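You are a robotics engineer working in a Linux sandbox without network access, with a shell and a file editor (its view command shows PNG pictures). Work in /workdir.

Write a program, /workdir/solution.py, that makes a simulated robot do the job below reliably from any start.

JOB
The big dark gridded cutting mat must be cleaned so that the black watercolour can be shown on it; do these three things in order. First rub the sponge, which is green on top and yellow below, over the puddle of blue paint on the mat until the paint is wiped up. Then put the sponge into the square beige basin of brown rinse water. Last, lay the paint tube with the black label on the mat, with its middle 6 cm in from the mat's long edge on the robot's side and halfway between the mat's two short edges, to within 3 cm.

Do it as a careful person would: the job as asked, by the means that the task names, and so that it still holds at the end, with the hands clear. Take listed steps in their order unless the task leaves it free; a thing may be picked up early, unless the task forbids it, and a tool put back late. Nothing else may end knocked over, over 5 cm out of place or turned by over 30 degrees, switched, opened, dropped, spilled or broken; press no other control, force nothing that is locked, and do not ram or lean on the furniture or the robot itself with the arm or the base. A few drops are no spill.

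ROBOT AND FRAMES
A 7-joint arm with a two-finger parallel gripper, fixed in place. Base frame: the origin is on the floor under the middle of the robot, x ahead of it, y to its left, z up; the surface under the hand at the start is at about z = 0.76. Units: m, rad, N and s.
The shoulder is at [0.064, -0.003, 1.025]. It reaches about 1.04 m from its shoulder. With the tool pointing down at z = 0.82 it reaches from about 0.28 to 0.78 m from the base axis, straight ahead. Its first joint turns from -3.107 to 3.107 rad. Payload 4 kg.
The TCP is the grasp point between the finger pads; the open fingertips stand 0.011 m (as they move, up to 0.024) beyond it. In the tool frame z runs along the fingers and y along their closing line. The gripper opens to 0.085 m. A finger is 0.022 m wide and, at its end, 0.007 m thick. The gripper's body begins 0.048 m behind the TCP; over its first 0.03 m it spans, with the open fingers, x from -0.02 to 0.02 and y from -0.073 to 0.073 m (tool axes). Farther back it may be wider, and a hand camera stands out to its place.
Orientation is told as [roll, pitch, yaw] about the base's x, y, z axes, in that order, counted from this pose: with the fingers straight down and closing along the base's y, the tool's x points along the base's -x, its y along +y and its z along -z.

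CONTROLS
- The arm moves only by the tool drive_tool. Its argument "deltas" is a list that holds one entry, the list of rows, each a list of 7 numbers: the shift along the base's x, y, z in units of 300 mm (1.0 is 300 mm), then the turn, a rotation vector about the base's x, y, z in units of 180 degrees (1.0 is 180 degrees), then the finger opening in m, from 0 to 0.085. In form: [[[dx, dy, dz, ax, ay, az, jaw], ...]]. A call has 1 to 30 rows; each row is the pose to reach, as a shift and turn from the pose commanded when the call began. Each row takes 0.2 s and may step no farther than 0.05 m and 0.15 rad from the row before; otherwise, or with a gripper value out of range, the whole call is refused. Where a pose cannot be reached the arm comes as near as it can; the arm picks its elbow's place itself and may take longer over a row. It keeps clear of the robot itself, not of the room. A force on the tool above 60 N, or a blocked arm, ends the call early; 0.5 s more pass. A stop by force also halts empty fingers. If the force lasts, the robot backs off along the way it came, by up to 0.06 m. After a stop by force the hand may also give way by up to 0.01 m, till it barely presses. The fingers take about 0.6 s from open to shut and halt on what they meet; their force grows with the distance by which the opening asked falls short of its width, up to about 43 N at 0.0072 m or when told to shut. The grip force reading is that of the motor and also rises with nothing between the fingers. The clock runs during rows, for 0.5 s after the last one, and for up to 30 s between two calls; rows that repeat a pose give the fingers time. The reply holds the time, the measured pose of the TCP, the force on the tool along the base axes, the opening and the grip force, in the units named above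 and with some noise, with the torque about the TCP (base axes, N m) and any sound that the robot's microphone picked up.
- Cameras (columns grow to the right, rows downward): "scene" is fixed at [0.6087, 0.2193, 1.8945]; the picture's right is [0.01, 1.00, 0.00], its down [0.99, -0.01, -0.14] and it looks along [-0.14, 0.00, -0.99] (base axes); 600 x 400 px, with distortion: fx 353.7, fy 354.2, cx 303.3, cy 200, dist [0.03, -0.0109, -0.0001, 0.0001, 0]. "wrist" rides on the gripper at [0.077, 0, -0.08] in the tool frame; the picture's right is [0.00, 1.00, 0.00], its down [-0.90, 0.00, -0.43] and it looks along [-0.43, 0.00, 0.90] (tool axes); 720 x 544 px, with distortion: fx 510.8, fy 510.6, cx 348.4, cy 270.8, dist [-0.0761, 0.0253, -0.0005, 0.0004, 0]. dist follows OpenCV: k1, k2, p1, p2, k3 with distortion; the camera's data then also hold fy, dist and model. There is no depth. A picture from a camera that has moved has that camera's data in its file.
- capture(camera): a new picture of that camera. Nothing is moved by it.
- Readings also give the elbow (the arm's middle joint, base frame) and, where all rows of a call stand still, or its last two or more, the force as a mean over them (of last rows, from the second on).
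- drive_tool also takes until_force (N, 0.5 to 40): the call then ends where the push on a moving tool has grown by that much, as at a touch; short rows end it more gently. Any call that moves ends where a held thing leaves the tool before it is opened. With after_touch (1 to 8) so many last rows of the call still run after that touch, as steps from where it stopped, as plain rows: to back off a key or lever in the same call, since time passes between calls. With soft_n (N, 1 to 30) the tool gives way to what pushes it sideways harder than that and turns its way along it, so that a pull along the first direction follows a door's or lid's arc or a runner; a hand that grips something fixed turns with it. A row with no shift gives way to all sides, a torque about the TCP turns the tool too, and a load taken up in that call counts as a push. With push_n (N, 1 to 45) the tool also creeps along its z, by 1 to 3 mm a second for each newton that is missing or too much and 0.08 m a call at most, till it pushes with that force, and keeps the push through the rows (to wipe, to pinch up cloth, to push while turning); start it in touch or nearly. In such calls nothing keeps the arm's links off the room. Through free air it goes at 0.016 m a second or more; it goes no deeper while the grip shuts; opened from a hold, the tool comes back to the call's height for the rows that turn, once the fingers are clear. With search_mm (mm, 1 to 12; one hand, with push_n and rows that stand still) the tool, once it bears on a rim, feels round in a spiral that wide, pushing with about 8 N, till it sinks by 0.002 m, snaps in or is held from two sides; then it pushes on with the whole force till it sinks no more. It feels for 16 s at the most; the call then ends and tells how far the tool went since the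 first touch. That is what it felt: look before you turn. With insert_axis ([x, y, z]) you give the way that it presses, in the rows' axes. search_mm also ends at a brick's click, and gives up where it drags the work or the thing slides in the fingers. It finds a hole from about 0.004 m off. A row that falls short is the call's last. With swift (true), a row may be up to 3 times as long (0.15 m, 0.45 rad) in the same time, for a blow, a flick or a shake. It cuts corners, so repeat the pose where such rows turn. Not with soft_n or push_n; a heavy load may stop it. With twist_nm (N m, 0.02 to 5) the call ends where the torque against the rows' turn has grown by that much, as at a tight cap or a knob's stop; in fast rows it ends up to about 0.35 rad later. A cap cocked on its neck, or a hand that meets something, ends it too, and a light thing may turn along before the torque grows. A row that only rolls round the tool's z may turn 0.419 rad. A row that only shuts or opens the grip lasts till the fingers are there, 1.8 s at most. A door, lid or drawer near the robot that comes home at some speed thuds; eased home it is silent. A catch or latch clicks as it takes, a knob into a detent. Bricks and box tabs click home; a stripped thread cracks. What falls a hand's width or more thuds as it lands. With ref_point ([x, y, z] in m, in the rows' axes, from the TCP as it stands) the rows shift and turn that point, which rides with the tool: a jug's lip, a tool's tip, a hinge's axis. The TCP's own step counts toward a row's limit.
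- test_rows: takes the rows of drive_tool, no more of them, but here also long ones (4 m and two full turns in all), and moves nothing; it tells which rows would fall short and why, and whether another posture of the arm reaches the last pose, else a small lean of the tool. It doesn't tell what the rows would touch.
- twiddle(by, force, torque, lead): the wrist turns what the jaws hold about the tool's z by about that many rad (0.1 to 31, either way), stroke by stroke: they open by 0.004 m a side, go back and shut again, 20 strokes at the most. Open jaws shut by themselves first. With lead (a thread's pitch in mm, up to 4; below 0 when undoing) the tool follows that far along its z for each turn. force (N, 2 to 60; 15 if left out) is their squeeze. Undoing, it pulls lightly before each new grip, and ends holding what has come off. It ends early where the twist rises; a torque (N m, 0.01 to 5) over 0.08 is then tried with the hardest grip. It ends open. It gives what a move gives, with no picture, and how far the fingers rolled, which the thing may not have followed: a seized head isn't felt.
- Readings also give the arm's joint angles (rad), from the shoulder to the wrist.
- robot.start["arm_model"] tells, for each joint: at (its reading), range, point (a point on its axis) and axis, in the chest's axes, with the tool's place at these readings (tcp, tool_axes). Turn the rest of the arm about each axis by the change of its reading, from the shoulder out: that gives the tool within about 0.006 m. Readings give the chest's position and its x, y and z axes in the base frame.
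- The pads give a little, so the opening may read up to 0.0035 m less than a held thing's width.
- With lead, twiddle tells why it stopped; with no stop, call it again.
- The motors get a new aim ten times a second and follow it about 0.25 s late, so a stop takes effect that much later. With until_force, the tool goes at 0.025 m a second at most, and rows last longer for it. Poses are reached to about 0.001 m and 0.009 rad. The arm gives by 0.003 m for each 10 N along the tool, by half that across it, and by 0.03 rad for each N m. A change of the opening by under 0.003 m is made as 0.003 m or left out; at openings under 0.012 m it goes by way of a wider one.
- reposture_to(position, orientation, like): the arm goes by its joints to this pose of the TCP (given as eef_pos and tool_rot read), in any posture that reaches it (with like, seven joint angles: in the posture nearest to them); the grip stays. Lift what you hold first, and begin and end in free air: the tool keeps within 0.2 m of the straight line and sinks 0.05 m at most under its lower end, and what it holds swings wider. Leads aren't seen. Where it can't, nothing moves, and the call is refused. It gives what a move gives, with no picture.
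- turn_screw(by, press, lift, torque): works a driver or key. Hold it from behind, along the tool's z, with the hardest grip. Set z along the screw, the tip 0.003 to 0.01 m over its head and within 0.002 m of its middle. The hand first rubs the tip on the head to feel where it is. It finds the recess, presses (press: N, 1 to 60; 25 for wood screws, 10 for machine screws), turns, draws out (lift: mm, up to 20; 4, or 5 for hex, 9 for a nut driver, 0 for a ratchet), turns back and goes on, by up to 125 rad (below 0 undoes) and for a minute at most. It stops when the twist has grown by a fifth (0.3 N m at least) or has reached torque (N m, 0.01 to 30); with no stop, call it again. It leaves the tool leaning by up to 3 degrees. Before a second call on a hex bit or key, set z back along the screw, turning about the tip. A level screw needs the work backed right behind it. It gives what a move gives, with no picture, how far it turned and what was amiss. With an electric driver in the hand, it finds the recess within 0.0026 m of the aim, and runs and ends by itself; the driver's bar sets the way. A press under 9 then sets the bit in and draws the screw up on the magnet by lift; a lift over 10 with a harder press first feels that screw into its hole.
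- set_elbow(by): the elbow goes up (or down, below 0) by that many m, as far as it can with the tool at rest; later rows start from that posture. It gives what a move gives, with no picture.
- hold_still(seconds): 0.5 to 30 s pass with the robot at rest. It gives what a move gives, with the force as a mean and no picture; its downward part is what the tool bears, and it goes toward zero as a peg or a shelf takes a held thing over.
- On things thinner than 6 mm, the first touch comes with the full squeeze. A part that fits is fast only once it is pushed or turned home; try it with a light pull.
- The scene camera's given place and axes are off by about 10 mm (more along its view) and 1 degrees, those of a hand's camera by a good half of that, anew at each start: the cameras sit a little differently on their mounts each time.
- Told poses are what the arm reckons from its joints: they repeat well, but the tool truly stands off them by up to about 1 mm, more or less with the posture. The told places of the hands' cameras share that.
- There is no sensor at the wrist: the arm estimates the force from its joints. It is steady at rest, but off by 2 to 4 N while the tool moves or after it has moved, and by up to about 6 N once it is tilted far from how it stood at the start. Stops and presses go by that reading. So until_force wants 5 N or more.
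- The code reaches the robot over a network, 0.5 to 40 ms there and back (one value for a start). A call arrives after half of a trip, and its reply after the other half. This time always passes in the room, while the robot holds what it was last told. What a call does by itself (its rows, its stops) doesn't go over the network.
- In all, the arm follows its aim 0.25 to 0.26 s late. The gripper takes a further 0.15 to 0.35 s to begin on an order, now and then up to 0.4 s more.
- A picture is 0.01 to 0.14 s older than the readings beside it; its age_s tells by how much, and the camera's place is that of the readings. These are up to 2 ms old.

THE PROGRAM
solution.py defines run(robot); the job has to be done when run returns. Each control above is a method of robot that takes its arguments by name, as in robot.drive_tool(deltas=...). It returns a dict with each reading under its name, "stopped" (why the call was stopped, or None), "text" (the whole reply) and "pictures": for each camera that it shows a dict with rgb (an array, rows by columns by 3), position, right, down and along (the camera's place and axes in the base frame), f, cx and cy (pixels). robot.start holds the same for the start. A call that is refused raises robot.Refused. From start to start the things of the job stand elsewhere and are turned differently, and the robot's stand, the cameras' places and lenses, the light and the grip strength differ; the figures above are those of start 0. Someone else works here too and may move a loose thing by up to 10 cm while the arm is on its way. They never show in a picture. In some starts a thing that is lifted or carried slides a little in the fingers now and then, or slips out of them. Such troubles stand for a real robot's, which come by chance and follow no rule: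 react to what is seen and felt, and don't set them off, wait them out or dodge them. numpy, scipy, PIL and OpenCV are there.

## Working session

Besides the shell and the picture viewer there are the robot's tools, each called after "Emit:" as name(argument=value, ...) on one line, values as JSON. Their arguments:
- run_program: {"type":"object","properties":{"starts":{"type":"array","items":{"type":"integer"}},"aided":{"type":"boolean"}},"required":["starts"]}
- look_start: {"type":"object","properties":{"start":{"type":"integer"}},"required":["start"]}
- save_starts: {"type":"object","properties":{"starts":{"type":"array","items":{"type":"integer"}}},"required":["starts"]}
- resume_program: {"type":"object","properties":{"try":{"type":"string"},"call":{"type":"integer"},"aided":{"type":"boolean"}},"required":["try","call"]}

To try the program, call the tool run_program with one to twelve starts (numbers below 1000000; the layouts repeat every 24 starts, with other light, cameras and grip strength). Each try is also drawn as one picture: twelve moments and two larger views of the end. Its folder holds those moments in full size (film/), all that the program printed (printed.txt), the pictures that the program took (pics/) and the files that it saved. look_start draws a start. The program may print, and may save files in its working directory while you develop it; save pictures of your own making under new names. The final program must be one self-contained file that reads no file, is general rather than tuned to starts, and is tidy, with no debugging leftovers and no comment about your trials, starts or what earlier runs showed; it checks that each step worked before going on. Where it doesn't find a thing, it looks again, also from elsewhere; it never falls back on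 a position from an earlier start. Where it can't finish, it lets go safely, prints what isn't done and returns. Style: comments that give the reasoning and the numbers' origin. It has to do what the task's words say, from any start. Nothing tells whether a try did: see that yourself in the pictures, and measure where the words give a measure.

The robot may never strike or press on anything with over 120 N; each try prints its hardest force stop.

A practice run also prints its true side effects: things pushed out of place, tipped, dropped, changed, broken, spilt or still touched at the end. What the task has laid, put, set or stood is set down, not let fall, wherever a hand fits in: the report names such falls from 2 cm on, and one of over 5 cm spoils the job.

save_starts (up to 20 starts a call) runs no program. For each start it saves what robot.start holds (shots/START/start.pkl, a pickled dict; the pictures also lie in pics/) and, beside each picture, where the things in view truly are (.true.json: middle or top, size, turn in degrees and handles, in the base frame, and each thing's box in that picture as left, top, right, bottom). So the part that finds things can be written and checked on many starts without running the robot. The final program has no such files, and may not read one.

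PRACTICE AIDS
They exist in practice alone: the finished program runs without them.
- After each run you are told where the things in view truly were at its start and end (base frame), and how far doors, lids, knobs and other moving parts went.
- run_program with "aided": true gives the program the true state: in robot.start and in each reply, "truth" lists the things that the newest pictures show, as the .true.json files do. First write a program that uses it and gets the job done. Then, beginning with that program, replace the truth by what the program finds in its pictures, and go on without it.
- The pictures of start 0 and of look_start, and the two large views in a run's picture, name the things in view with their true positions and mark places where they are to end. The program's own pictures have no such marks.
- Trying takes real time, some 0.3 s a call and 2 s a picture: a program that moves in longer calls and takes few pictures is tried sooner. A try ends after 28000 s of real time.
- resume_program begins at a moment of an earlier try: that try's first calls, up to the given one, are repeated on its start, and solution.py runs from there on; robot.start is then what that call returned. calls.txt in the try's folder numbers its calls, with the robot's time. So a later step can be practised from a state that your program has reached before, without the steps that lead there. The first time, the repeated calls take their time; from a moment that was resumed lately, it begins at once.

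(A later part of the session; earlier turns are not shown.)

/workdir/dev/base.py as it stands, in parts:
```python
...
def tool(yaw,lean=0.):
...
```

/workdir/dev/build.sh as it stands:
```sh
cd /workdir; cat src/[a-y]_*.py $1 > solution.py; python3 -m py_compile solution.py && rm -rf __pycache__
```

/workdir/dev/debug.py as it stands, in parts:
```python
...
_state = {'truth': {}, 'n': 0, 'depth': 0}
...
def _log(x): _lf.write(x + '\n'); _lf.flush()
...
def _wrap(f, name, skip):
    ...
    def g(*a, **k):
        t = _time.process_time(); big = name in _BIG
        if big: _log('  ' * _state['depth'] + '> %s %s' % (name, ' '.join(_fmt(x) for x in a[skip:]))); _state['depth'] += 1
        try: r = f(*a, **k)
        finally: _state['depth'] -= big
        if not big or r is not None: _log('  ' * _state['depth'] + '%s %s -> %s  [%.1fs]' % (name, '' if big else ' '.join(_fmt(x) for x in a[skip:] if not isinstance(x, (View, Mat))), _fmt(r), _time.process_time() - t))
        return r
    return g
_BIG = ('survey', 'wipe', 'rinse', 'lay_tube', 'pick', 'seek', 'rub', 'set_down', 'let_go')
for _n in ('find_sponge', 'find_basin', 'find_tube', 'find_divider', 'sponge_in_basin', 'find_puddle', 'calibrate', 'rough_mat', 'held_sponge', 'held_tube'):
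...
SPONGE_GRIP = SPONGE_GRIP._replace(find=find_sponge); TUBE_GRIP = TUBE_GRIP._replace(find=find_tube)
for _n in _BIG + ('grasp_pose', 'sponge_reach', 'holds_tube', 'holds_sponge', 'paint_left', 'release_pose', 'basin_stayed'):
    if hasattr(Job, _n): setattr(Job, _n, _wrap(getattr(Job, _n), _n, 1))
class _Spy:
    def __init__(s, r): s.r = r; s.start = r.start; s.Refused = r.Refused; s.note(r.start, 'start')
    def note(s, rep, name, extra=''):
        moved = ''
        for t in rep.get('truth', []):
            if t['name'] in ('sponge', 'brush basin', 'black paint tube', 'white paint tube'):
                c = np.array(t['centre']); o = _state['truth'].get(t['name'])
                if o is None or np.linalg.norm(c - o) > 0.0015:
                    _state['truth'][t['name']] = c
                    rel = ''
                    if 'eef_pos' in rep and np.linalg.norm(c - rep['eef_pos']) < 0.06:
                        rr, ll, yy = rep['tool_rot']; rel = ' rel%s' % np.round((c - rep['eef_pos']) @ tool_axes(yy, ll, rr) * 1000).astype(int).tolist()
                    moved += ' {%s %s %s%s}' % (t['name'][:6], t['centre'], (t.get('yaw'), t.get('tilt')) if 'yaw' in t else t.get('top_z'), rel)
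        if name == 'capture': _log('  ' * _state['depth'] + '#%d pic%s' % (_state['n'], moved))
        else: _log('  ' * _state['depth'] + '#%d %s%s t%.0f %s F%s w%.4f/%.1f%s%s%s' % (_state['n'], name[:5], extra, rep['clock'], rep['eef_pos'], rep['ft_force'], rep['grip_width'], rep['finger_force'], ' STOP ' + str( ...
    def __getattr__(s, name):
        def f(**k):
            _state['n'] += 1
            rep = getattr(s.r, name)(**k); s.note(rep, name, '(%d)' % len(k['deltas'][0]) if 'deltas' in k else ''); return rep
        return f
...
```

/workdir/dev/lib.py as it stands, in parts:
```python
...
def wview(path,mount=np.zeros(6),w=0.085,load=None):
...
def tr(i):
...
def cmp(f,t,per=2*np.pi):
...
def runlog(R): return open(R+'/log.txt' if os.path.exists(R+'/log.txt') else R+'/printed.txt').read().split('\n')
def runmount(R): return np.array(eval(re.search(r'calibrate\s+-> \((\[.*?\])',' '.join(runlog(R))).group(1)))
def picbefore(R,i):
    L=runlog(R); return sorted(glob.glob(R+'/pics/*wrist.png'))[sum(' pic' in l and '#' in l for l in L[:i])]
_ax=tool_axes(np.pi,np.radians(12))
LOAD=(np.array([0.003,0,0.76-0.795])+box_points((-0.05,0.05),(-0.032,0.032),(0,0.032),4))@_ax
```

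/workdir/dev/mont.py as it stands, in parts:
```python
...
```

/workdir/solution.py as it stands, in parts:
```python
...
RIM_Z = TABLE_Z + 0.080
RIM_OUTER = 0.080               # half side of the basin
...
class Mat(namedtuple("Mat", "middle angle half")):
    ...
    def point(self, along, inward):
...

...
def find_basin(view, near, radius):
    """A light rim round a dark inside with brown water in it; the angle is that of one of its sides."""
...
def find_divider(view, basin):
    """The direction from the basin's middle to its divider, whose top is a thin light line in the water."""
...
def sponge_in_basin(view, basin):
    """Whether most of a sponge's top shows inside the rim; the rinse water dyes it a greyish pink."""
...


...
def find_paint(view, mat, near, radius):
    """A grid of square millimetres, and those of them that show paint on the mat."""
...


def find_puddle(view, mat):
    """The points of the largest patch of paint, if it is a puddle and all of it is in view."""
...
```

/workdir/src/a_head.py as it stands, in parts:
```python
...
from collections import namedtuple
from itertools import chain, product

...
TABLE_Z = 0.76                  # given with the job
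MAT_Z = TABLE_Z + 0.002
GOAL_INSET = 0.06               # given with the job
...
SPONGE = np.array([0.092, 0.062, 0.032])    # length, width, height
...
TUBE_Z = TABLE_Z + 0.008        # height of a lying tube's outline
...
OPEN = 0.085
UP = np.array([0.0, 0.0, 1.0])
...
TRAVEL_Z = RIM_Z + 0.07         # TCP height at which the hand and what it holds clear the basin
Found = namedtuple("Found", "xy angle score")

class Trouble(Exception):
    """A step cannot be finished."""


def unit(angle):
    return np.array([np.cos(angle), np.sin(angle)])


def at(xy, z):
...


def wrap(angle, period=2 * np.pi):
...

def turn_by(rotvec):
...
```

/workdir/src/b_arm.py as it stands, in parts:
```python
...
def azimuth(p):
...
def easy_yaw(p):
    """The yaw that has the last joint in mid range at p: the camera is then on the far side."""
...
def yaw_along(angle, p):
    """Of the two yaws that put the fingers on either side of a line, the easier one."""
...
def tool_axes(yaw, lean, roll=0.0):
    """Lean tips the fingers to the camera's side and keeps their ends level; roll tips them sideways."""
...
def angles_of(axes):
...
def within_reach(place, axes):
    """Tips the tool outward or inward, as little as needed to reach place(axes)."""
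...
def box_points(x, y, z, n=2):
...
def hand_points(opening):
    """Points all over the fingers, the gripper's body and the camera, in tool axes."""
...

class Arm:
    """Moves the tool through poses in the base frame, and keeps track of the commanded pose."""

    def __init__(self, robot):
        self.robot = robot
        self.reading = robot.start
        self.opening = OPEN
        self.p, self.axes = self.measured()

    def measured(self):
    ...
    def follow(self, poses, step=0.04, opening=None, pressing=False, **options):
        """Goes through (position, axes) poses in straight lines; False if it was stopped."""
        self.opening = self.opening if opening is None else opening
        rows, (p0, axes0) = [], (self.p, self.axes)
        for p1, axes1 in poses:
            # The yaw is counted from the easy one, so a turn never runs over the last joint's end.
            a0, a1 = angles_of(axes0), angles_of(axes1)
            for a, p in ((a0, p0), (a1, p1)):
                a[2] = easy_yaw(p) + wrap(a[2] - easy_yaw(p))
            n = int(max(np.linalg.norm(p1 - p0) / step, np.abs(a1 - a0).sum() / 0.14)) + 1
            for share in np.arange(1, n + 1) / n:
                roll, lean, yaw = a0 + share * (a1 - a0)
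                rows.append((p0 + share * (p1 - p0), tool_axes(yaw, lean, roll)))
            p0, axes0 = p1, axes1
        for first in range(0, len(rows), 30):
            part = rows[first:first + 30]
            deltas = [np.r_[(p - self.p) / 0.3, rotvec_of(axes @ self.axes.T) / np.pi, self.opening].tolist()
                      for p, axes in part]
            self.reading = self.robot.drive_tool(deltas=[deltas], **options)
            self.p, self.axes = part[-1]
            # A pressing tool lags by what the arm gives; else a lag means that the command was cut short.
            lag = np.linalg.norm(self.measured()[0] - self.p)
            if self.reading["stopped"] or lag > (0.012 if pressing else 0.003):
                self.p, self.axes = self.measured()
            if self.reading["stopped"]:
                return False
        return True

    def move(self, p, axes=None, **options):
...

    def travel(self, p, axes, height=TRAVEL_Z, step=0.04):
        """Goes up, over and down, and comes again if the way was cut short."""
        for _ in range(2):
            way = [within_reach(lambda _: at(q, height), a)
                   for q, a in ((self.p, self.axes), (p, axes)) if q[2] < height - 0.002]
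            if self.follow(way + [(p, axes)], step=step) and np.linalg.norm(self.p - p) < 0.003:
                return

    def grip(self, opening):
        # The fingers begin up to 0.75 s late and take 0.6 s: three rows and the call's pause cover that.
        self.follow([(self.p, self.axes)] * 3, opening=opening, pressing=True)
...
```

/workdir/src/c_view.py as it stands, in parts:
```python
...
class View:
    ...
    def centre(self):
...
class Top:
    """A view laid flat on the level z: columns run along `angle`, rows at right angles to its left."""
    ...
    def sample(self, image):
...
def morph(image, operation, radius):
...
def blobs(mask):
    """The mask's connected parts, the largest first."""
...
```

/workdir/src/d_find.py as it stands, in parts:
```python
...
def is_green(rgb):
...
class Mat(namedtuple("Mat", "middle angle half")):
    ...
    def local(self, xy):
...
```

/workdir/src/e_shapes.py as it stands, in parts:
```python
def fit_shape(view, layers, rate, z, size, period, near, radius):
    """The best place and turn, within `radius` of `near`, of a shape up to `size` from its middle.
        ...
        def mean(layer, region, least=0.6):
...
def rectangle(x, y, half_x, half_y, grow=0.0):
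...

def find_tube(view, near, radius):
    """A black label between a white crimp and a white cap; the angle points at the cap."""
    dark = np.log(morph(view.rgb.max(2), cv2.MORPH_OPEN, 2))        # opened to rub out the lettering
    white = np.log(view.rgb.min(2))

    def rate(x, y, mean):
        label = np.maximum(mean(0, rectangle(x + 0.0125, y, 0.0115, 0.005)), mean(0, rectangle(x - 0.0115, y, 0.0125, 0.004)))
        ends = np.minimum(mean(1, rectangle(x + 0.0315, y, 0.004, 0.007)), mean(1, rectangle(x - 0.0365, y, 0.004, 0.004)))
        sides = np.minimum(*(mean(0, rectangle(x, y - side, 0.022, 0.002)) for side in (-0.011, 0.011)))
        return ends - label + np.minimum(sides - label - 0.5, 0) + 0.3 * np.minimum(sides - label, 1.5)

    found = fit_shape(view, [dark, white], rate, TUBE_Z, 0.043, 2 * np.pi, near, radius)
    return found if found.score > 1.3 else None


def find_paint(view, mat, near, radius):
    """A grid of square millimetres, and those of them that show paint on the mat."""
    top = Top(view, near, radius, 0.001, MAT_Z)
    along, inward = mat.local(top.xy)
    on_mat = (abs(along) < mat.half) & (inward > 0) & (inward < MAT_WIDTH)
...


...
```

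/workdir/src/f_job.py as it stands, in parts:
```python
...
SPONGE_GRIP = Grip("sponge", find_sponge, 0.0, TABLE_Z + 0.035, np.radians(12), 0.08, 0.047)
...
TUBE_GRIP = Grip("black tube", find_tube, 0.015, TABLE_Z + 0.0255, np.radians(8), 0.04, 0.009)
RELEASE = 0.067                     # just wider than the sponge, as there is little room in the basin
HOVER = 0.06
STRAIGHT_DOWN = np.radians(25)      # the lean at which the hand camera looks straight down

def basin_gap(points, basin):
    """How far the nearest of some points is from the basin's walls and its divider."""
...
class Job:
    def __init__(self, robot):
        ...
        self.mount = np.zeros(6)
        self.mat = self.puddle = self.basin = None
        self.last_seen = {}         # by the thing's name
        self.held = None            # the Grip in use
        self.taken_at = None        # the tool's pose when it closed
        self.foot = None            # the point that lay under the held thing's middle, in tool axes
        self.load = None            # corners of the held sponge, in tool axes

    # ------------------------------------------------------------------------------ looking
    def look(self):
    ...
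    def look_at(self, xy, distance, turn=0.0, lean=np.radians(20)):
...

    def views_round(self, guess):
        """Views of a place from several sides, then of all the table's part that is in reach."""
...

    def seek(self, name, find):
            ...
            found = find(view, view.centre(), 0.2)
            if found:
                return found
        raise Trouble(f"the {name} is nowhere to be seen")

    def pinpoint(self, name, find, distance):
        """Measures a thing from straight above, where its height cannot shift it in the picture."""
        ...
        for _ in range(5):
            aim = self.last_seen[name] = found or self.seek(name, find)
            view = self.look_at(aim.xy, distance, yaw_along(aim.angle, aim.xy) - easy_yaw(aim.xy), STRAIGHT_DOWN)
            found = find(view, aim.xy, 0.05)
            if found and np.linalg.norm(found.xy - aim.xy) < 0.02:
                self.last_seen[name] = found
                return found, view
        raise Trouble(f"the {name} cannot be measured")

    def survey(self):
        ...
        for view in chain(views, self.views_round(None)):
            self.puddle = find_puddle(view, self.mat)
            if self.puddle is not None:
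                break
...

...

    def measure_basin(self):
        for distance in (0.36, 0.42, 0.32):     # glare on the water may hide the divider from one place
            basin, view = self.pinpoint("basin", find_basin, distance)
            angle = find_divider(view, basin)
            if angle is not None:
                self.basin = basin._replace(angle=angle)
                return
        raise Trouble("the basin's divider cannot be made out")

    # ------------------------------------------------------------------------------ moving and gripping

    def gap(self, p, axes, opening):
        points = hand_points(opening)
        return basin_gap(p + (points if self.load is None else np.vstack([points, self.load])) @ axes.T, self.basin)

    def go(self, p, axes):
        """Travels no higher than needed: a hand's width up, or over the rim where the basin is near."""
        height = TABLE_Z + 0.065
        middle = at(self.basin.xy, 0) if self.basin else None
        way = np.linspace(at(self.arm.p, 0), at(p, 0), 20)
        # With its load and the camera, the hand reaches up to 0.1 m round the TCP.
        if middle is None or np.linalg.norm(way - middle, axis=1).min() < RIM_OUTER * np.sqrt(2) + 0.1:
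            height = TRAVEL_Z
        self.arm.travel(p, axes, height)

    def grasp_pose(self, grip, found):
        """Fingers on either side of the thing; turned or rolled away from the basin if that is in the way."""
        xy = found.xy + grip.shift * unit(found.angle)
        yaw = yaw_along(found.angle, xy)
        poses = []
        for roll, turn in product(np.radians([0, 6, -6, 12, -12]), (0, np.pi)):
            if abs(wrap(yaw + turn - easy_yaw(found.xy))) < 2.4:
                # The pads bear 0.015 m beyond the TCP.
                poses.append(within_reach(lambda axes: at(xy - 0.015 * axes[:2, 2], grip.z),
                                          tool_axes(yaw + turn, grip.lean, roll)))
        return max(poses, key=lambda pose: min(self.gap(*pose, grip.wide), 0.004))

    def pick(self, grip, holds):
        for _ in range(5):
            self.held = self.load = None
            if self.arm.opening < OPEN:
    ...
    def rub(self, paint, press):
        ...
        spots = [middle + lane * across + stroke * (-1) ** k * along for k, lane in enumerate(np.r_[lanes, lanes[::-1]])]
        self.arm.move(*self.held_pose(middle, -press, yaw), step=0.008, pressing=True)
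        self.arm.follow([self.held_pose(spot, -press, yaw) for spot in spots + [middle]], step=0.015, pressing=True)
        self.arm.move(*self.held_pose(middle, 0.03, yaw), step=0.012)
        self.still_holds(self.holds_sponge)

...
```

View /workdir/dev/m1.png

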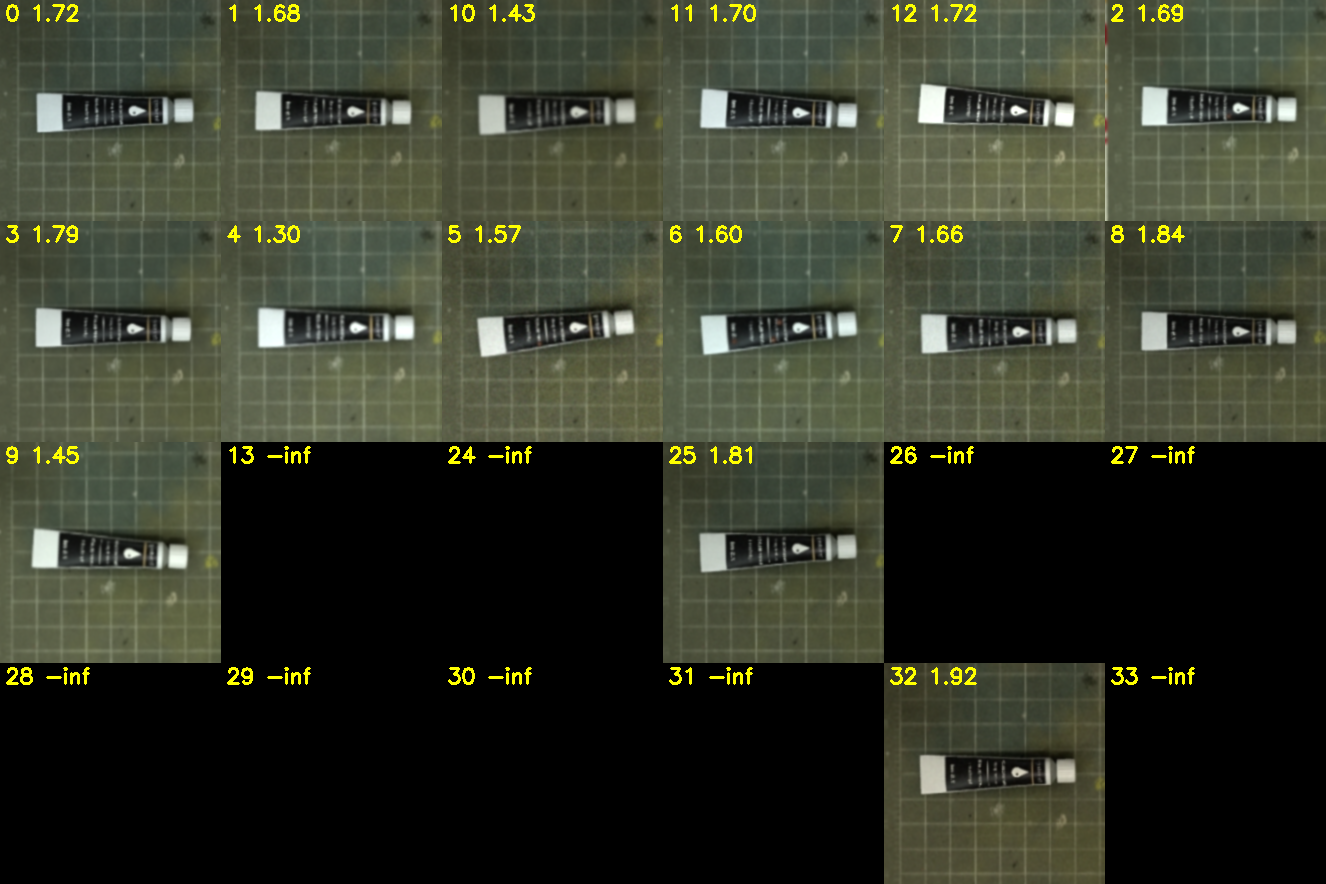

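```bash
cd /workdir/dev && cat > t_tube.py <<'P'
from lib import *
from multiprocessing import Pool
cv2.setNumThreads(1)
def raw(view,near,radius):
    dark = np.log(morph(view.rgb.max(2), cv2.MORPH_OPEN, 3)); white = np.log(view.rgb.min(2))
    def rate(x, y, mean):
        label = np.maximum(mean(0, rectangle(x + 0.0125, y, 0.0115, 0.007)), mean(0, rectangle(x - 0.0115, y, 0.0125, 0.0055)))
        ends = np.minimum(mean(1, rectangle(x + 0.0315, y, 0.0045, 0.0085)), mean(1, rectangle(x - 0.0345, y, 0.0045, 0.005)))
        sides = np.minimum(*(mean(0, rectangle(x, y - side, 0.022, 0.002)) for side in (-0.012, 0.012)))
        return ends - label + np.minimum(sides - label - 0.5, 0) + 0.3 * np.minimum(sides - label, 1.5)
    return fit_shape(view, [dark, white], rate, TUBE_Z, 0.043, 2 * np.pi, near, radius)
def one(R):
    L=runlog(R); m=runmount(R); s=int(R.split('start')[-1]); F=sorted(glob.glob(R+'/pics/*wrist.png')); o='%d '%s
    t0=tr(s)['tube']
    if any('lay_tube' in l for l in L):
        v=wview(F[-1],m); t=np.array(eval(re.findall(r'\{black  (\[.*?\])',' '.join(L))[-1]))
        o+='mat '+cmp(raw(v,t[:2],0.03),Found(t[:2],np.pi/4,0))
        k=[i for i,l in enumerate(L) if 'find_tube' in l and ' 0.0500' in l][0]
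        o+=' cloth '+cmp(raw(wview(picbefore(R,k),m),t0.xy,0.03),t0)
    v=wview(F[1],m); o+=' far '+cmp(raw(v,t0.xy,0.03),t0)
    for f in (F[2+s%2*3],F[6+s%2]):
        v=wview(f,m); v.solids=list(v.solids)+[at(t0.xy,0.76)+box_points((-.03,.03),(-.03,.03),(0,.01))]
        r=raw(v,v.centre(),0.2); o+=' FP %.2f@%s'%(r.score,np.round(tr(s)['mat'].local(r.xy),2))
    return o
Rs=[r for r in sorted(glob.glob('/workdir/runs/01[34]*'))]+glob.glob('/workdir/runs/015_start[23][25]')
for o in Pool(2).imap(one,Rs): print(o,flush=True)
P
time python3 t_tube.py
```

```text
0 mat (1.0 1.7 0 s1.90) cloth (1.7 2.6 2 s2.12) far (1.7 1.7 3 s1.96) FP 0.67@[-0.11 -0.21] FP 0.56@[0.65 0.18]
1 mat (0.7 0.0 3 s1.87) cloth (-1.0 0.0 3 s2.10) far (0.3 0.0 4 s1.81) FP 0.28@[ 0.23 -0.05] FP 0.27@[-0.51  0.05]
10 mat (1.0 1.7 0 s1.64) cloth (1.7 1.0 3 s1.86) far (1.9 0.0 6 s1.53) FP 0.32@[-0.39 -0.12] FP 0.47@[0.65 0.18]
11 mat (1.7 1.4 4 s1.85) cloth (0.7 0.3 3 s2.06) far (2.4 -1.0 6 s1.76) FP 0.35@[ 0.23 -0.05] FP 0.30@[-0.52  0.05]
12 mat (1.7 -0.7 6 s1.86) cloth (1.4 0.0 3 s2.15) far (1.7 0.0 4 s1.89) FP 0.58@[-0.16 -0.16] FP 0.53@[0.65 0.17]
2 mat (2.4 -0.7 3 s1.82) cloth (1.4 0.0 2 s2.13) far (1.9 0.0 4 s1.76) FP 0.40@[-0.38 -0.09] FP 0.60@[0.65 0.18]
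3 mat (1.7 -0.7 2 s1.89) cloth (1.7 -0.7 3 s2.18) far (2.6 -0.3 4 s1.72) FP 0.31@[ 0.23 -0.05] FP 0.27@[-0.52  0.05]
4 mat (3.3 -1.0 2 s1.55) cloth (1.7 0.0 3 s1.86) far (3.3 -0.3 4 s1.59) FP 0.49@[-0.12 -0.21] FP 0.49@[0.65 0.18]
5 mat (1.7 -0.7 -4 s1.78) cloth (2.4 1.0 3 s1.99) far (2.6 0.0 4 s1.78) FP 0.09@[ 0.23 -0.05] FP 0.28@[-0.52  0.05]
6 mat (2.6 0.0 -3 s1.74) cloth (1.7 0.3 3 s1.96) far (1.9 0.7 4 s1.71) FP 0.88@[-0.09 -0.05] FP 0.49@[0.65 0.18]
7 mat (1.0 1.0 0 s1.84) cloth (2.4 0.0 3 s2.09) far (2.6 0.0 4 s1.79) FP 0.23@[ 0.23 -0.05] FP 0.25@[-0.52  0.05]
8 mat (0.7 0.7 0 s1.98) cloth (1.7 1.0 3 s2.26) far (2.6 0.0 4 s1.87) FP 0.68@[-0.22 -0.16] FP 0.57@[0.65 0.18]
9 mat (0.0 -1.7 6 s1.66) cloth (0.0 -0.7 3 s1.98) far (0.0 -1.7 4 s1.60) FP 0.23@[ 0.23 -0.05] FP 0.18@[-0.52  0.05]
25 mat (2.6 0.0 -2 s2.00) cloth (1.7 1.0 3 s2.24) far (2.6 0.0 4 s1.78) FP 0.37@[ 0.23 -0.05] FP 0.27@[-0.52  0.05]
32 mat (1.7 0.0 0 s2.07) cloth (1.4 0.3 3 s2.16) far (1.9 0.0 6 s1.72) FP 0.55@[-0.22 -0.16] FP 0.50@[0.65 0.17]
real	1m52.992s
user	3m32.106s
sys	0m0.547s
```

```bash
cd /workdir && python3 - <<'P'
import re
p='src/e_shapes.py'; s=open(p).read()
a=s.index('def find_tube'); b=s.index('def find_paint')
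s=s[:a]+'''def find_tube(view, near, radius):
    """A black label between a white crimp and a white cap; the angle points at the cap."""
    dark = np.log(morph(view.rgb.max(2), cv2.MORPH_OPEN, 3))        # opened to rub out the lettering
    white = np.log(view.rgb.min(2))

    def rate(x, y, mean):
        # The tube is 0.078 m long and narrows from 0.019 m at the crimp to 0.012 m at the cap.
        label = np.maximum(mean(0, rectangle(x + 0.0125, y, 0.0115, 0.007)),
                           mean(0, rectangle(x - 0.0115, y, 0.0125, 0.0055)))
        ends = np.minimum(mean(1, rectangle(x + 0.0315, y, 0.0045, 0.0085)),
                          mean(1, rectangle(x - 0.0345, y, 0.0045, 0.005)))
        sides = np.minimum(*(mean(0, rectangle(x, y - side, 0.022, 0.002)) for side in (-0.012, 0.012)))
        return ends - label + np.minimum(sides - label - 0.5, 0) + 0.3 * np.minimum(sides - label, 1.5)

    found = fit_shape(view, [dark, white], rate, TUBE_Z, 0.043, 2 * np.pi, near, radius)
    return found if found.score > 1.15 else None        # the tube scores over 1.5, print and clutter under 0.9


'''+s[b:]
open(p,'w').write(s)
P
cd dev; cat > t_seat.py <<'P'
from lib import *
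def seat(view):
    # view in the frame of a level grip at z .795
    axes0=tool_axes(np.pi,np.radians(12)); p0=np.array([0,0,0.795])
    view.place, view.axes = p0 + axes0 @ view.tool.T @ (view.place - view.tcp), axes0 @ view.tool.T @ view.axes
    view.solids=()
    top=Top(view,np.zeros(2),0.09,0.001,0.788,0.0)
    g=blobs(top.sample(is_green(view.rgb))>0.5)
    if not g: return None
    g=g[0]; front=top.x[g].max(); end=g&(top.x>front-0.015)
    return front, top.y[end].mean(), np.ptp(top.y[end])
for R in sorted(glob.glob('/workdir/runs/01[345]*')):
    L=runlog(R); m=runmount(R); o=[]
    for k in [i for i,l in enumerate(L) if 'sponge_reach' in l][:4]:
        o.append(np.round(np.array(seat(wview(picbefore(R,k),m)))*1000).astype(int).tolist())
    print(R.split('start')[-1],o)
P
python3 t_seat.py
```

```text
0 [[52, 0, 61], [52, 0, 61], [52, 0, 61], [52, 0, 61]]
1 [[52, 0, 60], [53, 0, 61], [52, 0, 60], [53, 0, 60]]
10 [[54, 0, 60], [54, 0, 61], [54, 0, 61], [54, 0, 61]]
11 [[53, 1, 60], [53, 1, 60], [53, 1, 60], [53, 1, 60]]
12 [[52, 0, 61], [53, 0, 60], [53, 0, 61], [53, 1, 60]]
2 [[53, 0, 59], [53, 0, 60], [53, 0, 59], [53, 0, 60]]
3 [[52, 0, 61], [52, -1, 61], [53, -1, 61], [53, -1, 60]]
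4 [[53, -1, 59], [53, -1, 59], [53, 0, 60], [53, 0, 60]]
5 [[52, -1, 60], [52, 0, 61], [52, -1, 60], [53, -1, 60]]
6 [[53, 0, 60], [54, 0, 61], [53, 0, 61], [54, 0, 60]]
7 [[52, 0, 60], [52, 0, 60], [52, 0, 60], [53, 0, 61]]
8 [[53, 0, 59], [53, 0, 60], [53, 0, 59], [53, 0, 60]]
9 [[53, 0, 59], [53, 0, 59], [53, 0, 59], [53, 0, 59]]
13 [[54, 0, 59], [54, 0, 59], [54, 0, 58]]
24 [[53, -1, 60], [53, -1, 60], [53, -1, 61], [53, -1, 61]]
25 [[51, 0, 61], [51, 0, 61], [52, 0, 61], [52, 0, 60]]
26 [[53, 1, 60], [53, 0, 61], [53, 0, 60]]
27 [[52, 1, 59], [52, 1, 60], [52, 1, 59]]
28 [[53, 0, 58], [53, 0, 58], [53, 0, 58], [53, 0, 58]]
29 [[52, 2, 60], [52, 2, 60], [52, 1, 61]]
30 [[53, -1, 58], [53, -1, 59], [53, -1, 58], [53, -1, 58]]
31 [[53, 1, 60], [53, 0, 60], [53, 1, 60]]
32 [[53, 0, 61], [53, 0, 60], [53, 0, 60], [53, -1, 60]]
33 [[53, 0, 61], [53, 0, 62], [53, 0, 62]]
34 [[52, -1, 60], [52, 0, 61], [52, 0, 61], [52, 0, 60]]
```

```bash
cd /workdir && cp -r src src_old2 && python3 - <<'P'
p='src/a_head.py'; s=open(p).read()
s=s.replace('''class Trouble(Exception):
    """A step cannot be finished."""
''','''class Trouble(Exception):
    """A step cannot be finished."""


class Retry(Trouble):
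    """A step did not work out, and can be begun anew from how things are now."""
''')
open(p,'w').write(s)

p='src/b_arm.py'; s=open(p).read()
a=s.index('class Arm:')
s=s[:a]+'''def steps_through(poses, step):
    """Poses along the straight lines between (position, axes) poses, each within one row of the last."""
    rows = []
    for (p0, axes0), (p1, axes1) in zip(poses, poses[1:]):
        # The yaw is counted from the easy one, so a turn never runs over the last joint's end.
        a0, a1 = angles_of(axes0), angles_of(axes1)
        for a, p in ((a0, p0), (a1, p1)):
            a[2] = easy_yaw(p) + wrap(a[2] - easy_yaw(p))
        n = int(max(np.linalg.norm(p1 - p0) / step, np.abs(a1 - a0).sum() / 0.14)) + 1     # a row may turn 0.15 rad
        for share in np.arange(1, n + 1) / n:
            roll, lean, yaw = a0 + share * (a1 - a0)
            rows.append((p0 + share * (p1 - p0), tool_axes(yaw, lean, roll)))
    return rows


'''+s[a:]
a=s.index('        rows, (p0, axes0) = [], (self.p, self.axes)'); b=s.index('        for first in range(0, len(rows), 30):')
s=s[:a]+'        rows = steps_through([(self.p, self.axes)] + poses, step)\n'+s[b:]
a=s.index('    def travel(self'); b=s.index('    def grip(self')
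s=s[:a]+'''    def way_to(self, p, axes, height):
        """The poses that lead up to `height`, over and down."""
        return [within_reach(lambda _: at(q, height), a)
                for q, a in ((self.p, self.axes), (p, axes)) if q[2] < height - 0.002] + [(p, axes)]

'''+s[b:]
s=s.replace('''pressing=True)
        return self.reading["grip_width"]
''','''pressing=True)
''')
open(p,'w').write(s)

p='src/f_job.py'; s=open(p).read()
s=s.replace('''RELEASE = 0.067                     # just wider than the sponge, as there is little room in the basin
HOVER = 0.06
''','''# In the basin the fingers open by stages, and to just over the sponge's width, as there is little room.
RELEASE = (0.060, 0.064, 0.068)
HOVER = 0.06
LOW_Z = TABLE_Z + 0.065             # TCP height at which a held thing clears the tubes and the sponge
''')
s=s.replace('''        self.mat = self.puddle = self.basin = None
        self.last_seen = {}         # by the thing's name
        self.held = None            # the Grip in use
        self.taken_at = None        # the tool's pose when it closed
        self.foot = None            # the point that lay under the held thing's middle, in tool axes
        self.load = None            # corners of the held sponge, in tool axes
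''','''        self.mat = self.basin = None
        self.puddle = self.paint = None     # points of the puddle as it was, and of what is left of it
        self.press = -0.001                 # the gripped sponge bulges by 4 mm, so this presses it with about 5 N
        self.last_seen = {}                 # by the thing's name
        self.held = None                    # the Grip in use
        self.taken_at = None                # the tool's pose when it closed
        self.foot = None                    # the point that lay under the held thing's middle, in tool axes
        self.load = None                    # corners of the held sponge, in tool axes
''')
s=s.replace('''            self.puddle = find_puddle(view, self.mat)
''','''            self.puddle = self.paint = find_puddle(view, self.mat)
''')
a=s.index('    def measure_basin(self):')
s=s[:a]+'''    def measure_basin(self):
        # A held sponge hides the picture's lower two thirds, so the basin must look smaller then.
        for distance in np.array([0.36, 0.42, 0.32]) + (0.0 if self.load is None else 0.18):
            basin, view = self.pinpoint("basin", find_basin, distance)
            angle = find_divider(view, basin)       # glare on the water may hide it from one place
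            if angle is not None:
                self.basin = basin._replace(angle=angle)
                return
        raise Trouble("the basin's divider cannot be made out")

    # ------------------------------------------------------------------------------ moving and gripping

    def gap(self, p, axes, opening):
        points = hand_points(opening)
        return basin_gap(p + (points if self.load is None else np.vstack([points, self.load])) @ axes.T, self.basin)

    def go(self, p, axes):
        """Carries things low, so that one that slips has not far to fall, unless the basin is in the way."""
        height = TRAVEL_Z
        if self.held:
            poses = steps_through([(self.arm.p, self.arm.axes)] + self.arm.way_to(p, axes, LOW_Z), 0.01)
            gaps = [self.gap(*pose, self.arm.opening) for pose in poses]
            if min(gaps) > min(0.8 * gaps[0], 0.8 * gaps[-1], 0.05):
                height = LOW_Z
        for height in (height, TRAVEL_Z + 0.04):        # what stops the hand is not run into again
            arrived = self.arm.follow(self.arm.way_to(p, axes, height))
            self.check_hold()
            if arrived:
                return

    def check_hold(self):
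        """Empty fingers at rest read 0.3 N at most; the sponge gives 3 N or more, the tube over 10 N."""
        if self.held and self.arm.reading["finger_force"] < 1.2:
            name = self.held.name
            self.last_seen[name] = self.last_seen[name]._replace(xy=self.arm.p[:2])
            self.held = self.load = None
            raise Retry(f"the {name} does not stay in the fingers")

    def grasp_pose(self, grip, found):
        """Fingers on either side of the thing; turned or rolled away from the basin if that is in the way."""
        xy = found.xy + grip.shift * unit(found.angle)
        yaw = yaw_along(found.angle, xy)
        poses = []
        for roll, turn in product(np.radians([0, 6, -6, 12, -12]), (0, np.pi)):
            if abs(wrap(yaw + turn - easy_yaw(found.xy))) < 2.4:
                # The pads bear 0.015 m beyond the TCP.
                poses.append(within_reach(lambda axes: at(xy - 0.015 * axes[:2, 2], grip.z),
                                          tool_axes(yaw + turn, grip.lean, roll)))
        return max(poses, key=lambda pose: min(self.gap(*pose, grip.wide), 0.004))

    def open_hand(self):
        if self.arm.opening < OPEN:
            self.arm.rise(TRAVEL_Z)
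            self.arm.grip(OPEN)

    def pick(self, grip):
        self.open_hand()
        found, _ = self.pinpoint(grip.name, grip.find, 0.27)
        p, axes = self.grasp_pose(grip, found)
        self.go(p + HOVER * UP, axes)
        again = grip.find(self.look(), found.xy, 0.015)
        if not again or np.linalg.norm(again.xy - found.xy) > 0.008 or abs(wrap(again.angle - found.angle)) % np.pi > 0.2:
            raise Retry(f"the {grip.name} does not stay where it was seen")
        self.arm.move(p + 0.02 * UP, step=0.01, opening=grip.wide)
        if not self.arm.move(p, step=0.005, until_force=10):
            raise Retry(f"the fingers do not get down beside the {grip.name}")
        self.arm.grip(grip.shut)
        self.held, self.taken_at, self.foot = grip, (p, axes), (at(found.xy, TABLE_Z) - p) @ axes
        self.arm.move(p + 0.04 * UP, step=0.01)
        self.check_hold()

    def held_pose(self, xy, rise, yaw=None):
        """The pose that has the held thing level, with its middle at xy, `rise` higher than it lay."""
        roll, lean, _ = angles_of(self.taken_at[1])
        return within_reach(lambda axes: at(xy, TABLE_Z + rise) - axes @ self.foot,
                            tool_axes(easy_yaw(xy) if yaw is None else yaw, lean, roll))

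    def set_down(self, p, axes):
        self.go(p + 0.035 * UP, axes)
        self.arm.move(p, step=0.005, until_force=8)
        grip, self.held, self.load = self.held, None, None
        self.last_seen[grip.name] = Found((p + axes @ self.foot)[:2], angles_of(axes)[2], 0.0)
        self.arm.grip(grip.wide)
        self.arm.rise(p[2] + HOVER, step=0.015)

    # ------------------------------------------------------------------------------ the sponge

    def fetch_sponge(self):
        if self.held is None:
            self.pick(SPONGE_GRIP)
            self.check_seat(self.look())

    def check_seat(self, view):
        """Follows a sponge that has slid a little in the fingers; one that hangs low or askew is taken anew."""
        (p0, axes0), (p, axes) = self.taken_at, self.arm.measured()
        ahead = angles_of(axes0)[2] + np.pi
        # The camera rides with the hand, so the picture is read as if taken where the sponge was gripped.
        view = copy(view)
        view.place, view.axes = p0 + axes0 @ axes.T @ (view.place - p), axes0 @ axes.T @ view.axes
        top = Top(view, p0[:2], 0.09, 0.001, p0[2] - 0.007, ahead)
        for green in blobs(top.sample(is_green(view.rgb)) > 0.5)[:1]:
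            front = top.x[green].max()
            end = top.y[green & (top.x > front - 0.015)]
            # Well seated, its free end is 0.0525 m ahead of the TCP and looks 0.060 m wide; it looks
            # 1 mm narrower for each 1.6 mm that it sinks.
            if abs(front - 0.0525) < 0.015 and abs(end.mean()) < 0.007 and abs(np.ptp(end) - 0.060) < 0.007:
                foot = at((front - 0.0495) * unit(ahead), TABLE_Z - p0[2])
                corners = box_points((-0.05, 0.05), (-0.032, 0.032), (0, SPONGE[2]), 4) @ turn_by(ahead * UP).T
                self.foot, self.load = foot @ axes0, (foot + corners) @ axes0
                return
        self.set_down(p0, axes0)
        raise Retry("the sponge does not sit well in the fingers")

    def rub(self):
        """Two zigzags over the paint, along the sponge's length."""
        along, across = (unit(azimuth(self.paint.mean(0)) + turn) for turn in (0, np.pi / 2))
        spans = np.array([[(self.paint @ way).min(), (self.paint @ way).max()] for way in (along, across)])
        middle = spans[0].mean() * along + spans[1].mean() * across
        stroke, side = np.maximum(np.ptp(spans, axis=1) / 2 - (0.01, 0.004), (0.022, 0.012))
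        lanes = np.linspace(-side, side, 2 * int(side / 0.008) + 1)
        spots = [middle + lane * across + stroke * (-1) ** k * along for k, lane in enumerate(np.r_[lanes, lanes[::-1]])]
        yaw = easy_yaw(middle)
        self.go(*self.held_pose(middle, 0.03, yaw))
        self.check_seat(self.look())
        self.arm.move(*self.held_pose(middle, -self.press, yaw), step=0.008, pressing=True)
        self.check_hold()
        self.arm.follow([self.held_pose(spot, -self.press, yaw) for spot in spots + [middle]], step=0.015, pressing=True)
        self.arm.rise(LOW_Z, step=0.012)
        self.check_hold()

    def paint_left(self):
        """The paint that is left, from several low views, as the sponge hides much of each."""
        middle = self.puddle.mean(0)
        seen, left = [], []
        for shift in (-0.02, 0.02, -0.05, 0.05):
            view = self.look_at(middle + shift * unit(azimuth(middle)), 0.2, lean=SPONGE_GRIP.lean)
            self.check_seat(view)
            top, paint = find_paint(view, self.mat, middle, 0.08)
            seen.append(top.seen)
            left.append(top.xy[paint])
            if cKDTree(top.xy[np.any(seen, 0)]).query(self.puddle)[0].max() < 0.001:
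                return np.vstack(left)
        raise Retry("the wiped place cannot be seen")

    def wipe(self):
        self.fetch_sponge()
        self.rub()
        left = self.paint_left()
        if len(left) > 4:       # square millimetres, of about 2000
            if len(left) > 0.6 * len(self.paint):
                self.press = min(self.press + 0.002, 0.005)
            self.paint = left
            raise Retry("paint is left on the mat")

    def release_pose(self):
        """The sponge just over the water of the large compartment, with room for the fingers to open.

        Even a light knock on the wall or the divider jolts the basin and makes it slop over. With the
        hand rolled by 10 degrees, the finger by the wall is higher, where the basin is wider, and a
        shift of 0.0215 m from the basin's middle leaves 7 mm to either side.
        """
        along = self.basin.angle + np.pi / 2
        xy = self.basin.xy - 0.0215 * unit(self.basin.angle)
        roll = turn_by(at(np.radians(10) * unit(along), 0))
        for rise in np.arange(0.055, 0.08, 0.002):
            p, axes = self.held_pose(xy, rise, yaw_along(along, xy))
            p, axes = p + 0.025 * (roll @ UP - UP), roll @ axes     # about the sponge's middle
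            if min(basin_gap(p + hand_points(w) @ axes.T, self.basin) for w in (SPONGE_GRIP.shut, RELEASE[-1])) > 0.003:
                break
        return p, axes

    def hover_over_basin(self):
        """Looks past the sponge at three sides of the rim, and measures the basin anew if it has been moved."""
        yaw = yaw_along(self.basin.angle + np.pi / 2, self.basin.xy)
        self.go(*self.held_pose(self.basin.xy + 0.015 * unit(yaw), 0.125, yaw))
        view = self.look()
        self.check_seat(view)
        seen = find_basin(view, self.basin.xy, 0.03)
        if (not seen or np.linalg.norm(seen.xy - self.basin.xy) > 0.006
                or abs(wrap(seen.angle - self.basin.angle, np.pi / 2)) > 0.07):
            self.measure_basin()
            raise Retry("the basin does not stay where it was seen")

    def release(self):
        p, axes = self.release_pose()
        self.go(at(p, TRAVEL_Z), axes)
        if not self.arm.move(p, step=0.008, until_force=8):
            self.check_hold()
            self.arm.rise(TRAVEL_Z, step=0.012)
            raise Retry("the sponge does not get down into the basin")
        self.held = self.load = None
        self.last_seen["sponge"] = Found(p[:2], angles_of(axes)[2], 0.0)
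        for opening in RELEASE:
            self.arm.grip(opening)
        self.arm.rise(p[2] + 0.012, step=0.004)
        if sponge_clings(self.look(), *self.arm.measured()):
            # It can hang on the tip of the finger by the wall; the rim then strips it off.
            self.arm.move(self.arm.p - at(0.03 * unit(self.basin.angle), 0), step=0.003, until_force=8)
        self.arm.rise(TRAVEL_Z, step=0.012)

    def sponge_is_in(self):
        self.open_hand()
        self.basin, view = self.pinpoint("basin", find_basin, 0.34)
        return sponge_in_basin(view, self.basin)

    def rinse(self):
        if self.held is None and self.sponge_is_in():
            return
        self.fetch_sponge()
        self.hover_over_basin()
        self.release()
        if not self.sponge_is_in():
            raise Retry("the sponge is not in the basin")

    # ------------------------------------------------------------------------------ the tube

    def lay_tube(self):
        goal = self.mat.point(0, GOAL_INSET)
        self.pick(TUBE_GRIP)
        self.set_down(*self.held_pose(goal, MAT_Z - TABLE_Z))
        self.open_hand()
        tube, _ = self.pinpoint("black tube", find_tube, 0.27)
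        if np.linalg.norm(tube.xy - goal) > 0.015:      # half of what the job allows
            raise Retry("the tube does not lie at its place")

    def let_go(self):
        if self.held:
            with suppress(Retry):
                self.set_down(*self.taken_at)
        self.arm.rise(TRAVEL_Z + 0.05)


def persist(step, tries=10):
    for _ in range(tries - 1):
        with suppress(Retry):
            return step()
    return step()


def run(robot):
    job = Job(robot)
    steps = [(job.survey, None), (job.wipe, "wiping up the paint"), (job.rinse, "putting the sponge into the basin"),
             (job.lay_tube, "laying the black tube on the mat")]
    try:
        while steps:
            persist(steps[0][0])
            steps.pop(0)
        print("Done: paint wiped up, sponge in the basin, black tube on the mat.")
    except (Trouble, robot.Refused) as trouble:
        print(f"Stopped, as {trouble}. Not done: " + ", ".join(what for _, what in steps if what) + ".")
    job.let_go()
'''
open(p,'w').write(s)
p='src/a_head.py'; s=open(p).read()
s=s.replace('from itertools','from contextlib import suppress\nfrom copy import copy\nfrom itertools')
open(p,'w').write(s)
P
ls runs/02[0-2]*/pics runs/019*/pics; cat runs/022*/printed.txt | cut -c1-220; cat runs/021*/printed.txt | cut -c1-220; tail -25 runs/022*/solution.py
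```

```text
start [0.6523, -0.0228, 0.9196] [0.6, -1.7, -0.4] 0.0716 sp [0.661, -0.032, 0.889] basin [0.651, -0.015, 0.8]
down [0.6581, -0.0266, 0.8599] [0.8, -0.2, 2.3] 0.0716 sp [0.667, -0.035, 0.83] basin [0.651, -0.015, 0.8]
shut [0.6582, -0.027, 0.861] [0.3, -0.1, 0.8] 0.05 sp [0.662, -0.027, 0.825] basin [0.651, -0.015, 0.8]
open [0.6582, -0.027, 0.8609] [0.4, 0.3, 0.6] 0.0716 sp [0.667, -0.035, 0.831] basin [0.651, -0.015, 0.8]
jiggle [0.6584, -0.0267, 0.8581] [1.0, -1.1, 0.4] 0.0716 sp [0.666, -0.036, 0.828] basin [0.651, -0.015, 0.8]
jiggle [0.6585, -0.0269, 0.8587] [1.8, -0.3, -0.1] 0.0716 sp [0.666, -0.036, 0.828] basin [0.651, -0.015, 0.8]
jiggle [0.6586, -0.0265, 0.8591] [1.0, -1.2, 0.9] 0.0716 sp [0.667, -0.033, 0.83] basin [0.651, -0.015, 0.8]
strip [0.6643, -0.035, 0.86] [0.2, -0.7, 0.8] 0.0716 sp [0.671, -0.042, 0.832] basin [0.651, -0.015, 0.8]
strip [0.6694, -0.0433, 0.8606] [-1.0, 1.7, 0.8] 0.0716 sp [0.673, -0.044, 0.845] basin [0.651, -0.015, 0.8]
strip [0.6749, -0.0515, 0.8605] [-1.4, 2.4, 0.6] 0.072 sp [0.675, -0.047, 0.851] basin [0.651, -0.015, 0.8]
up [0.6749, -0.0516, 0.9206] [0.8, 0.6, 0.8] 0.072 sp [0.665, -0.045, 0.799] basin [0.651, -0.015, 0.8]
down [0.6629, -0.0386, 0.8496] [0.0, -0.3, 3.2] 0.0472 sp [0.668, -0.041, 0.825] basin [0.651, -0.015, 0.8] 123.0 0 []
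open [0.6629, -0.0386, 0.8496] [-0.2, -0.5, 2.8] 0.0604 sp [0.667, -0.041, 0.827] basin [0.651, -0.015, 0.8] 123.0 0 []
open [0.6629, -0.0386, 0.8497] [0.0, -0.3, 3.1] 0.0644 sp [0.667, -0.043, 0.799] basin [0.651, -0.015, 0.8] 123.0 0 []
open [0.6628, -0.0382, 0.8497] [-0.7, 0.6, 1.9] 0.0684 sp [0.668, -0.043, 0.797] basin [0.651, -0.016, 0.8] 123.0 0 []
open [0.6626, -0.0391, 0.8497] [0.3, 0.9, 0.8] 0.0724 sp [0.668, -0.044, 0.794] basin [0.651, -0.016, 0.8] 123.0 0 []
up [0.6623, -0.0386, 0.9206] [-0.6, -2.1, -0.5] 0.0724 sp [0.668, -0.043, 0.794] basin [0.651, -0.016, 0.8] 123.0 0 []
        while steps:
            steps[0][0]()
            steps.pop(0)
        print("Done: paint wiped up, sponge in the basin, black tube on the mat.")
    except (Trouble, robot.Refused) as trouble:
        print(f"Stopped, as {trouble}. Not done: " + ", ".join(what for _, what in steps if what) + ".")
    job.let_go()

def run(robot):
    arm=Arm(robot); arm.opening=0.072
    def T(): return {t['name']:t for t in arm.reading['truth']}
    def show(tag):
        t=T(); print(tag, arm.reading['eef_pos'], arm.reading['ft_force'], arm.reading['grip_width'], 'sp', t['sponge']['centre'], 'basin', t['brush basin']['centre'])
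    arm.reading=robot.hold_still(seconds=0.5); arm.p,arm.axes=arm.measured(); show('start')
    b=T()['brush basin']; a=np.radians(b['yaw']); c=np.array(b['centre'][:2])
    xy=c-0.014*unit(a)
    arm.move(at(xy,0.86),step=0.008); show('down')
    arm.grip(0.05); show('shut')
    arm.grip(0.072); show('open')
    for k in range(3):
        arm.follow([(at(xy,0.875),arm.axes),(at(xy,0.858),arm.axes)]*3,step=0.03); show('jiggle')
    arm.move(at(xy,0.86))
    for d in (0.01,0.02,0.03):
        arm.move(at(xy-d*unit(a),0.86),step=0.003); show('strip')
    arm.rise(0.92,0.012); show('up')ls: cannot access 'runs/02[0-2]*/pics': No such file or directory
ls: cannot access 'runs/019*/pics': No such file or directory
```

```bash
cd /workdir && python3 - <<'P'
p='src/f_job.py'; s=open(p).read()
def rep(a,b):
    global s
    assert s.count(a)==1,(a,s.count(a)); s=s.replace(a,b)
rep('''        if not again or np.linalg.norm(again.xy - found.xy) > 0.008 or abs(wrap(again.angle - found.angle)) % np.pi > 0.2:
''','''        if not again or np.linalg.norm(again.xy - found.xy) > 0.008 or abs(wrap(again.angle - found.angle, np.pi)) > 0.2:
''')
rep('''        if sponge_clings(self.look(), *self.arm.measured()):
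            # It can hang on the tip of the finger by the wall; the rim then strips it off.
            self.arm.move(self.arm.p - at(0.03 * unit(self.basin.angle), 0), step=0.003, until_force=8)
''','''        if is_green(self.look().rgb).mean() > 0.05:
            # Still green, it has not touched the water but clings to the finger by the wall: the rim strips it off.
            self.arm.move(self.arm.p - at(0.02 * unit(self.basin.angle), 0), step=0.003, until_force=8)
''')
rep('''        self.open_hand()
        self.basin, view = self.pinpoint("basin", find_basin, 0.34)
        return sponge_in_basin(view, self.basin)
''','''        """It shows in the water, or has gone under: it left the hand over the basin, and lies nowhere else."""
        self.open_hand()
        view = self.look_down(self.basin._replace(angle=self.basin.angle + np.pi / 2), 0.32)
        if sponge_in_basin(view, self.basin):
            return True
        top = Top(view, self.basin.xy, RIM_OUTER + 0.03, 0.001, RIM_Z, self.basin.angle)
        dry = top.sample(is_green(view.rgb)).sum() * 1e-6 > 0.1 * SPONGE[0] * SPONGE[1]
        over = np.linalg.norm(self.last_seen["sponge"].xy - self.basin.xy) < RIM_OUTER
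        return over and not dry and not self.seek("sponge", find_sponge)
''')
rep('''            if found:
                return found
        raise Trouble(f"the {name} is nowhere to be seen")
''','''            if found:
                self.last_seen[name] = found
                return found
        return None
''')
rep('''            aim = self.last_seen[name] = found or self.seek(name, find)
            view = self.look_at(aim.xy, distance, yaw_along(aim.angle, aim.xy) - easy_yaw(aim.xy), STRAIGHT_DOWN)
            found = find(view, aim.xy, 0.05)
            if found and np.linalg.norm(found.xy - aim.xy) < 0.02:
                self.last_seen[name] = found
                return found, view
''','''            aim = found or self.seek(name, find)
            if not aim:
                raise Trouble(f"the {name} is nowhere to be seen")
            view = self.look_down(aim, distance)
            found = find(view, aim.xy, 0.05) or find(view, aim.xy, 0.13)
            if found:
                self.last_seen[name] = found
                if np.linalg.norm(found.xy - aim.xy) < 0.02:
                    return found, view
''')
rep('''    def views_round(self''','''    def look_down(self, thing, distance):
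        return self.look_at(thing.xy, distance, yaw_along(thing.angle, thing.xy) - easy_yaw(thing.xy), STRAIGHT_DOWN)

    def views_round(self''')
open(p,'w').write(s)
p='dev/debug.py'; s=open(p).read()
rep("_BIG = ('survey', 'wipe', 'rinse', 'lay_tube', 'pick', 'seek', 'rub', 'set_down', 'let_go')","_BIG = ('survey', 'wipe', 'rinse', 'lay_tube', 'pick', 'seek', 'rub', 'set_down', 'let_go', 'release', 'measure_basin')")
rep("        try: r = f(*a, **k)\n","        try: r = f(*a, **k)\n        except Trouble as e:\n            if not hasattr(e, 'told'): e.told = 1; _log('  ' * _state['depth'] + 'RETRY ' + str(e)); print('retry:', name, e)\n            raise\n")
rep("'sponge_reach', 'holds_tube', 'holds_sponge', 'paint_left', 'release_pose', 'basin_stayed')","'paint_left', 'release_pose', 'sponge_is_in')")
s=s.replace("class _Spy:",'''_cs = Job.check_seat
def _seat(self, view):
    _cs(self, view); _log('  ' * _state['depth'] + 'seat foot %s' % np.round(self.foot * 1000).astype(int).tolist())
Job.check_seat = _seat
class _Spy:''')
open(p,'w').write(s)
P
sh dev/build.sh dev/debug.py; wc -l solution.py
```

```text
1047 solution.py
```

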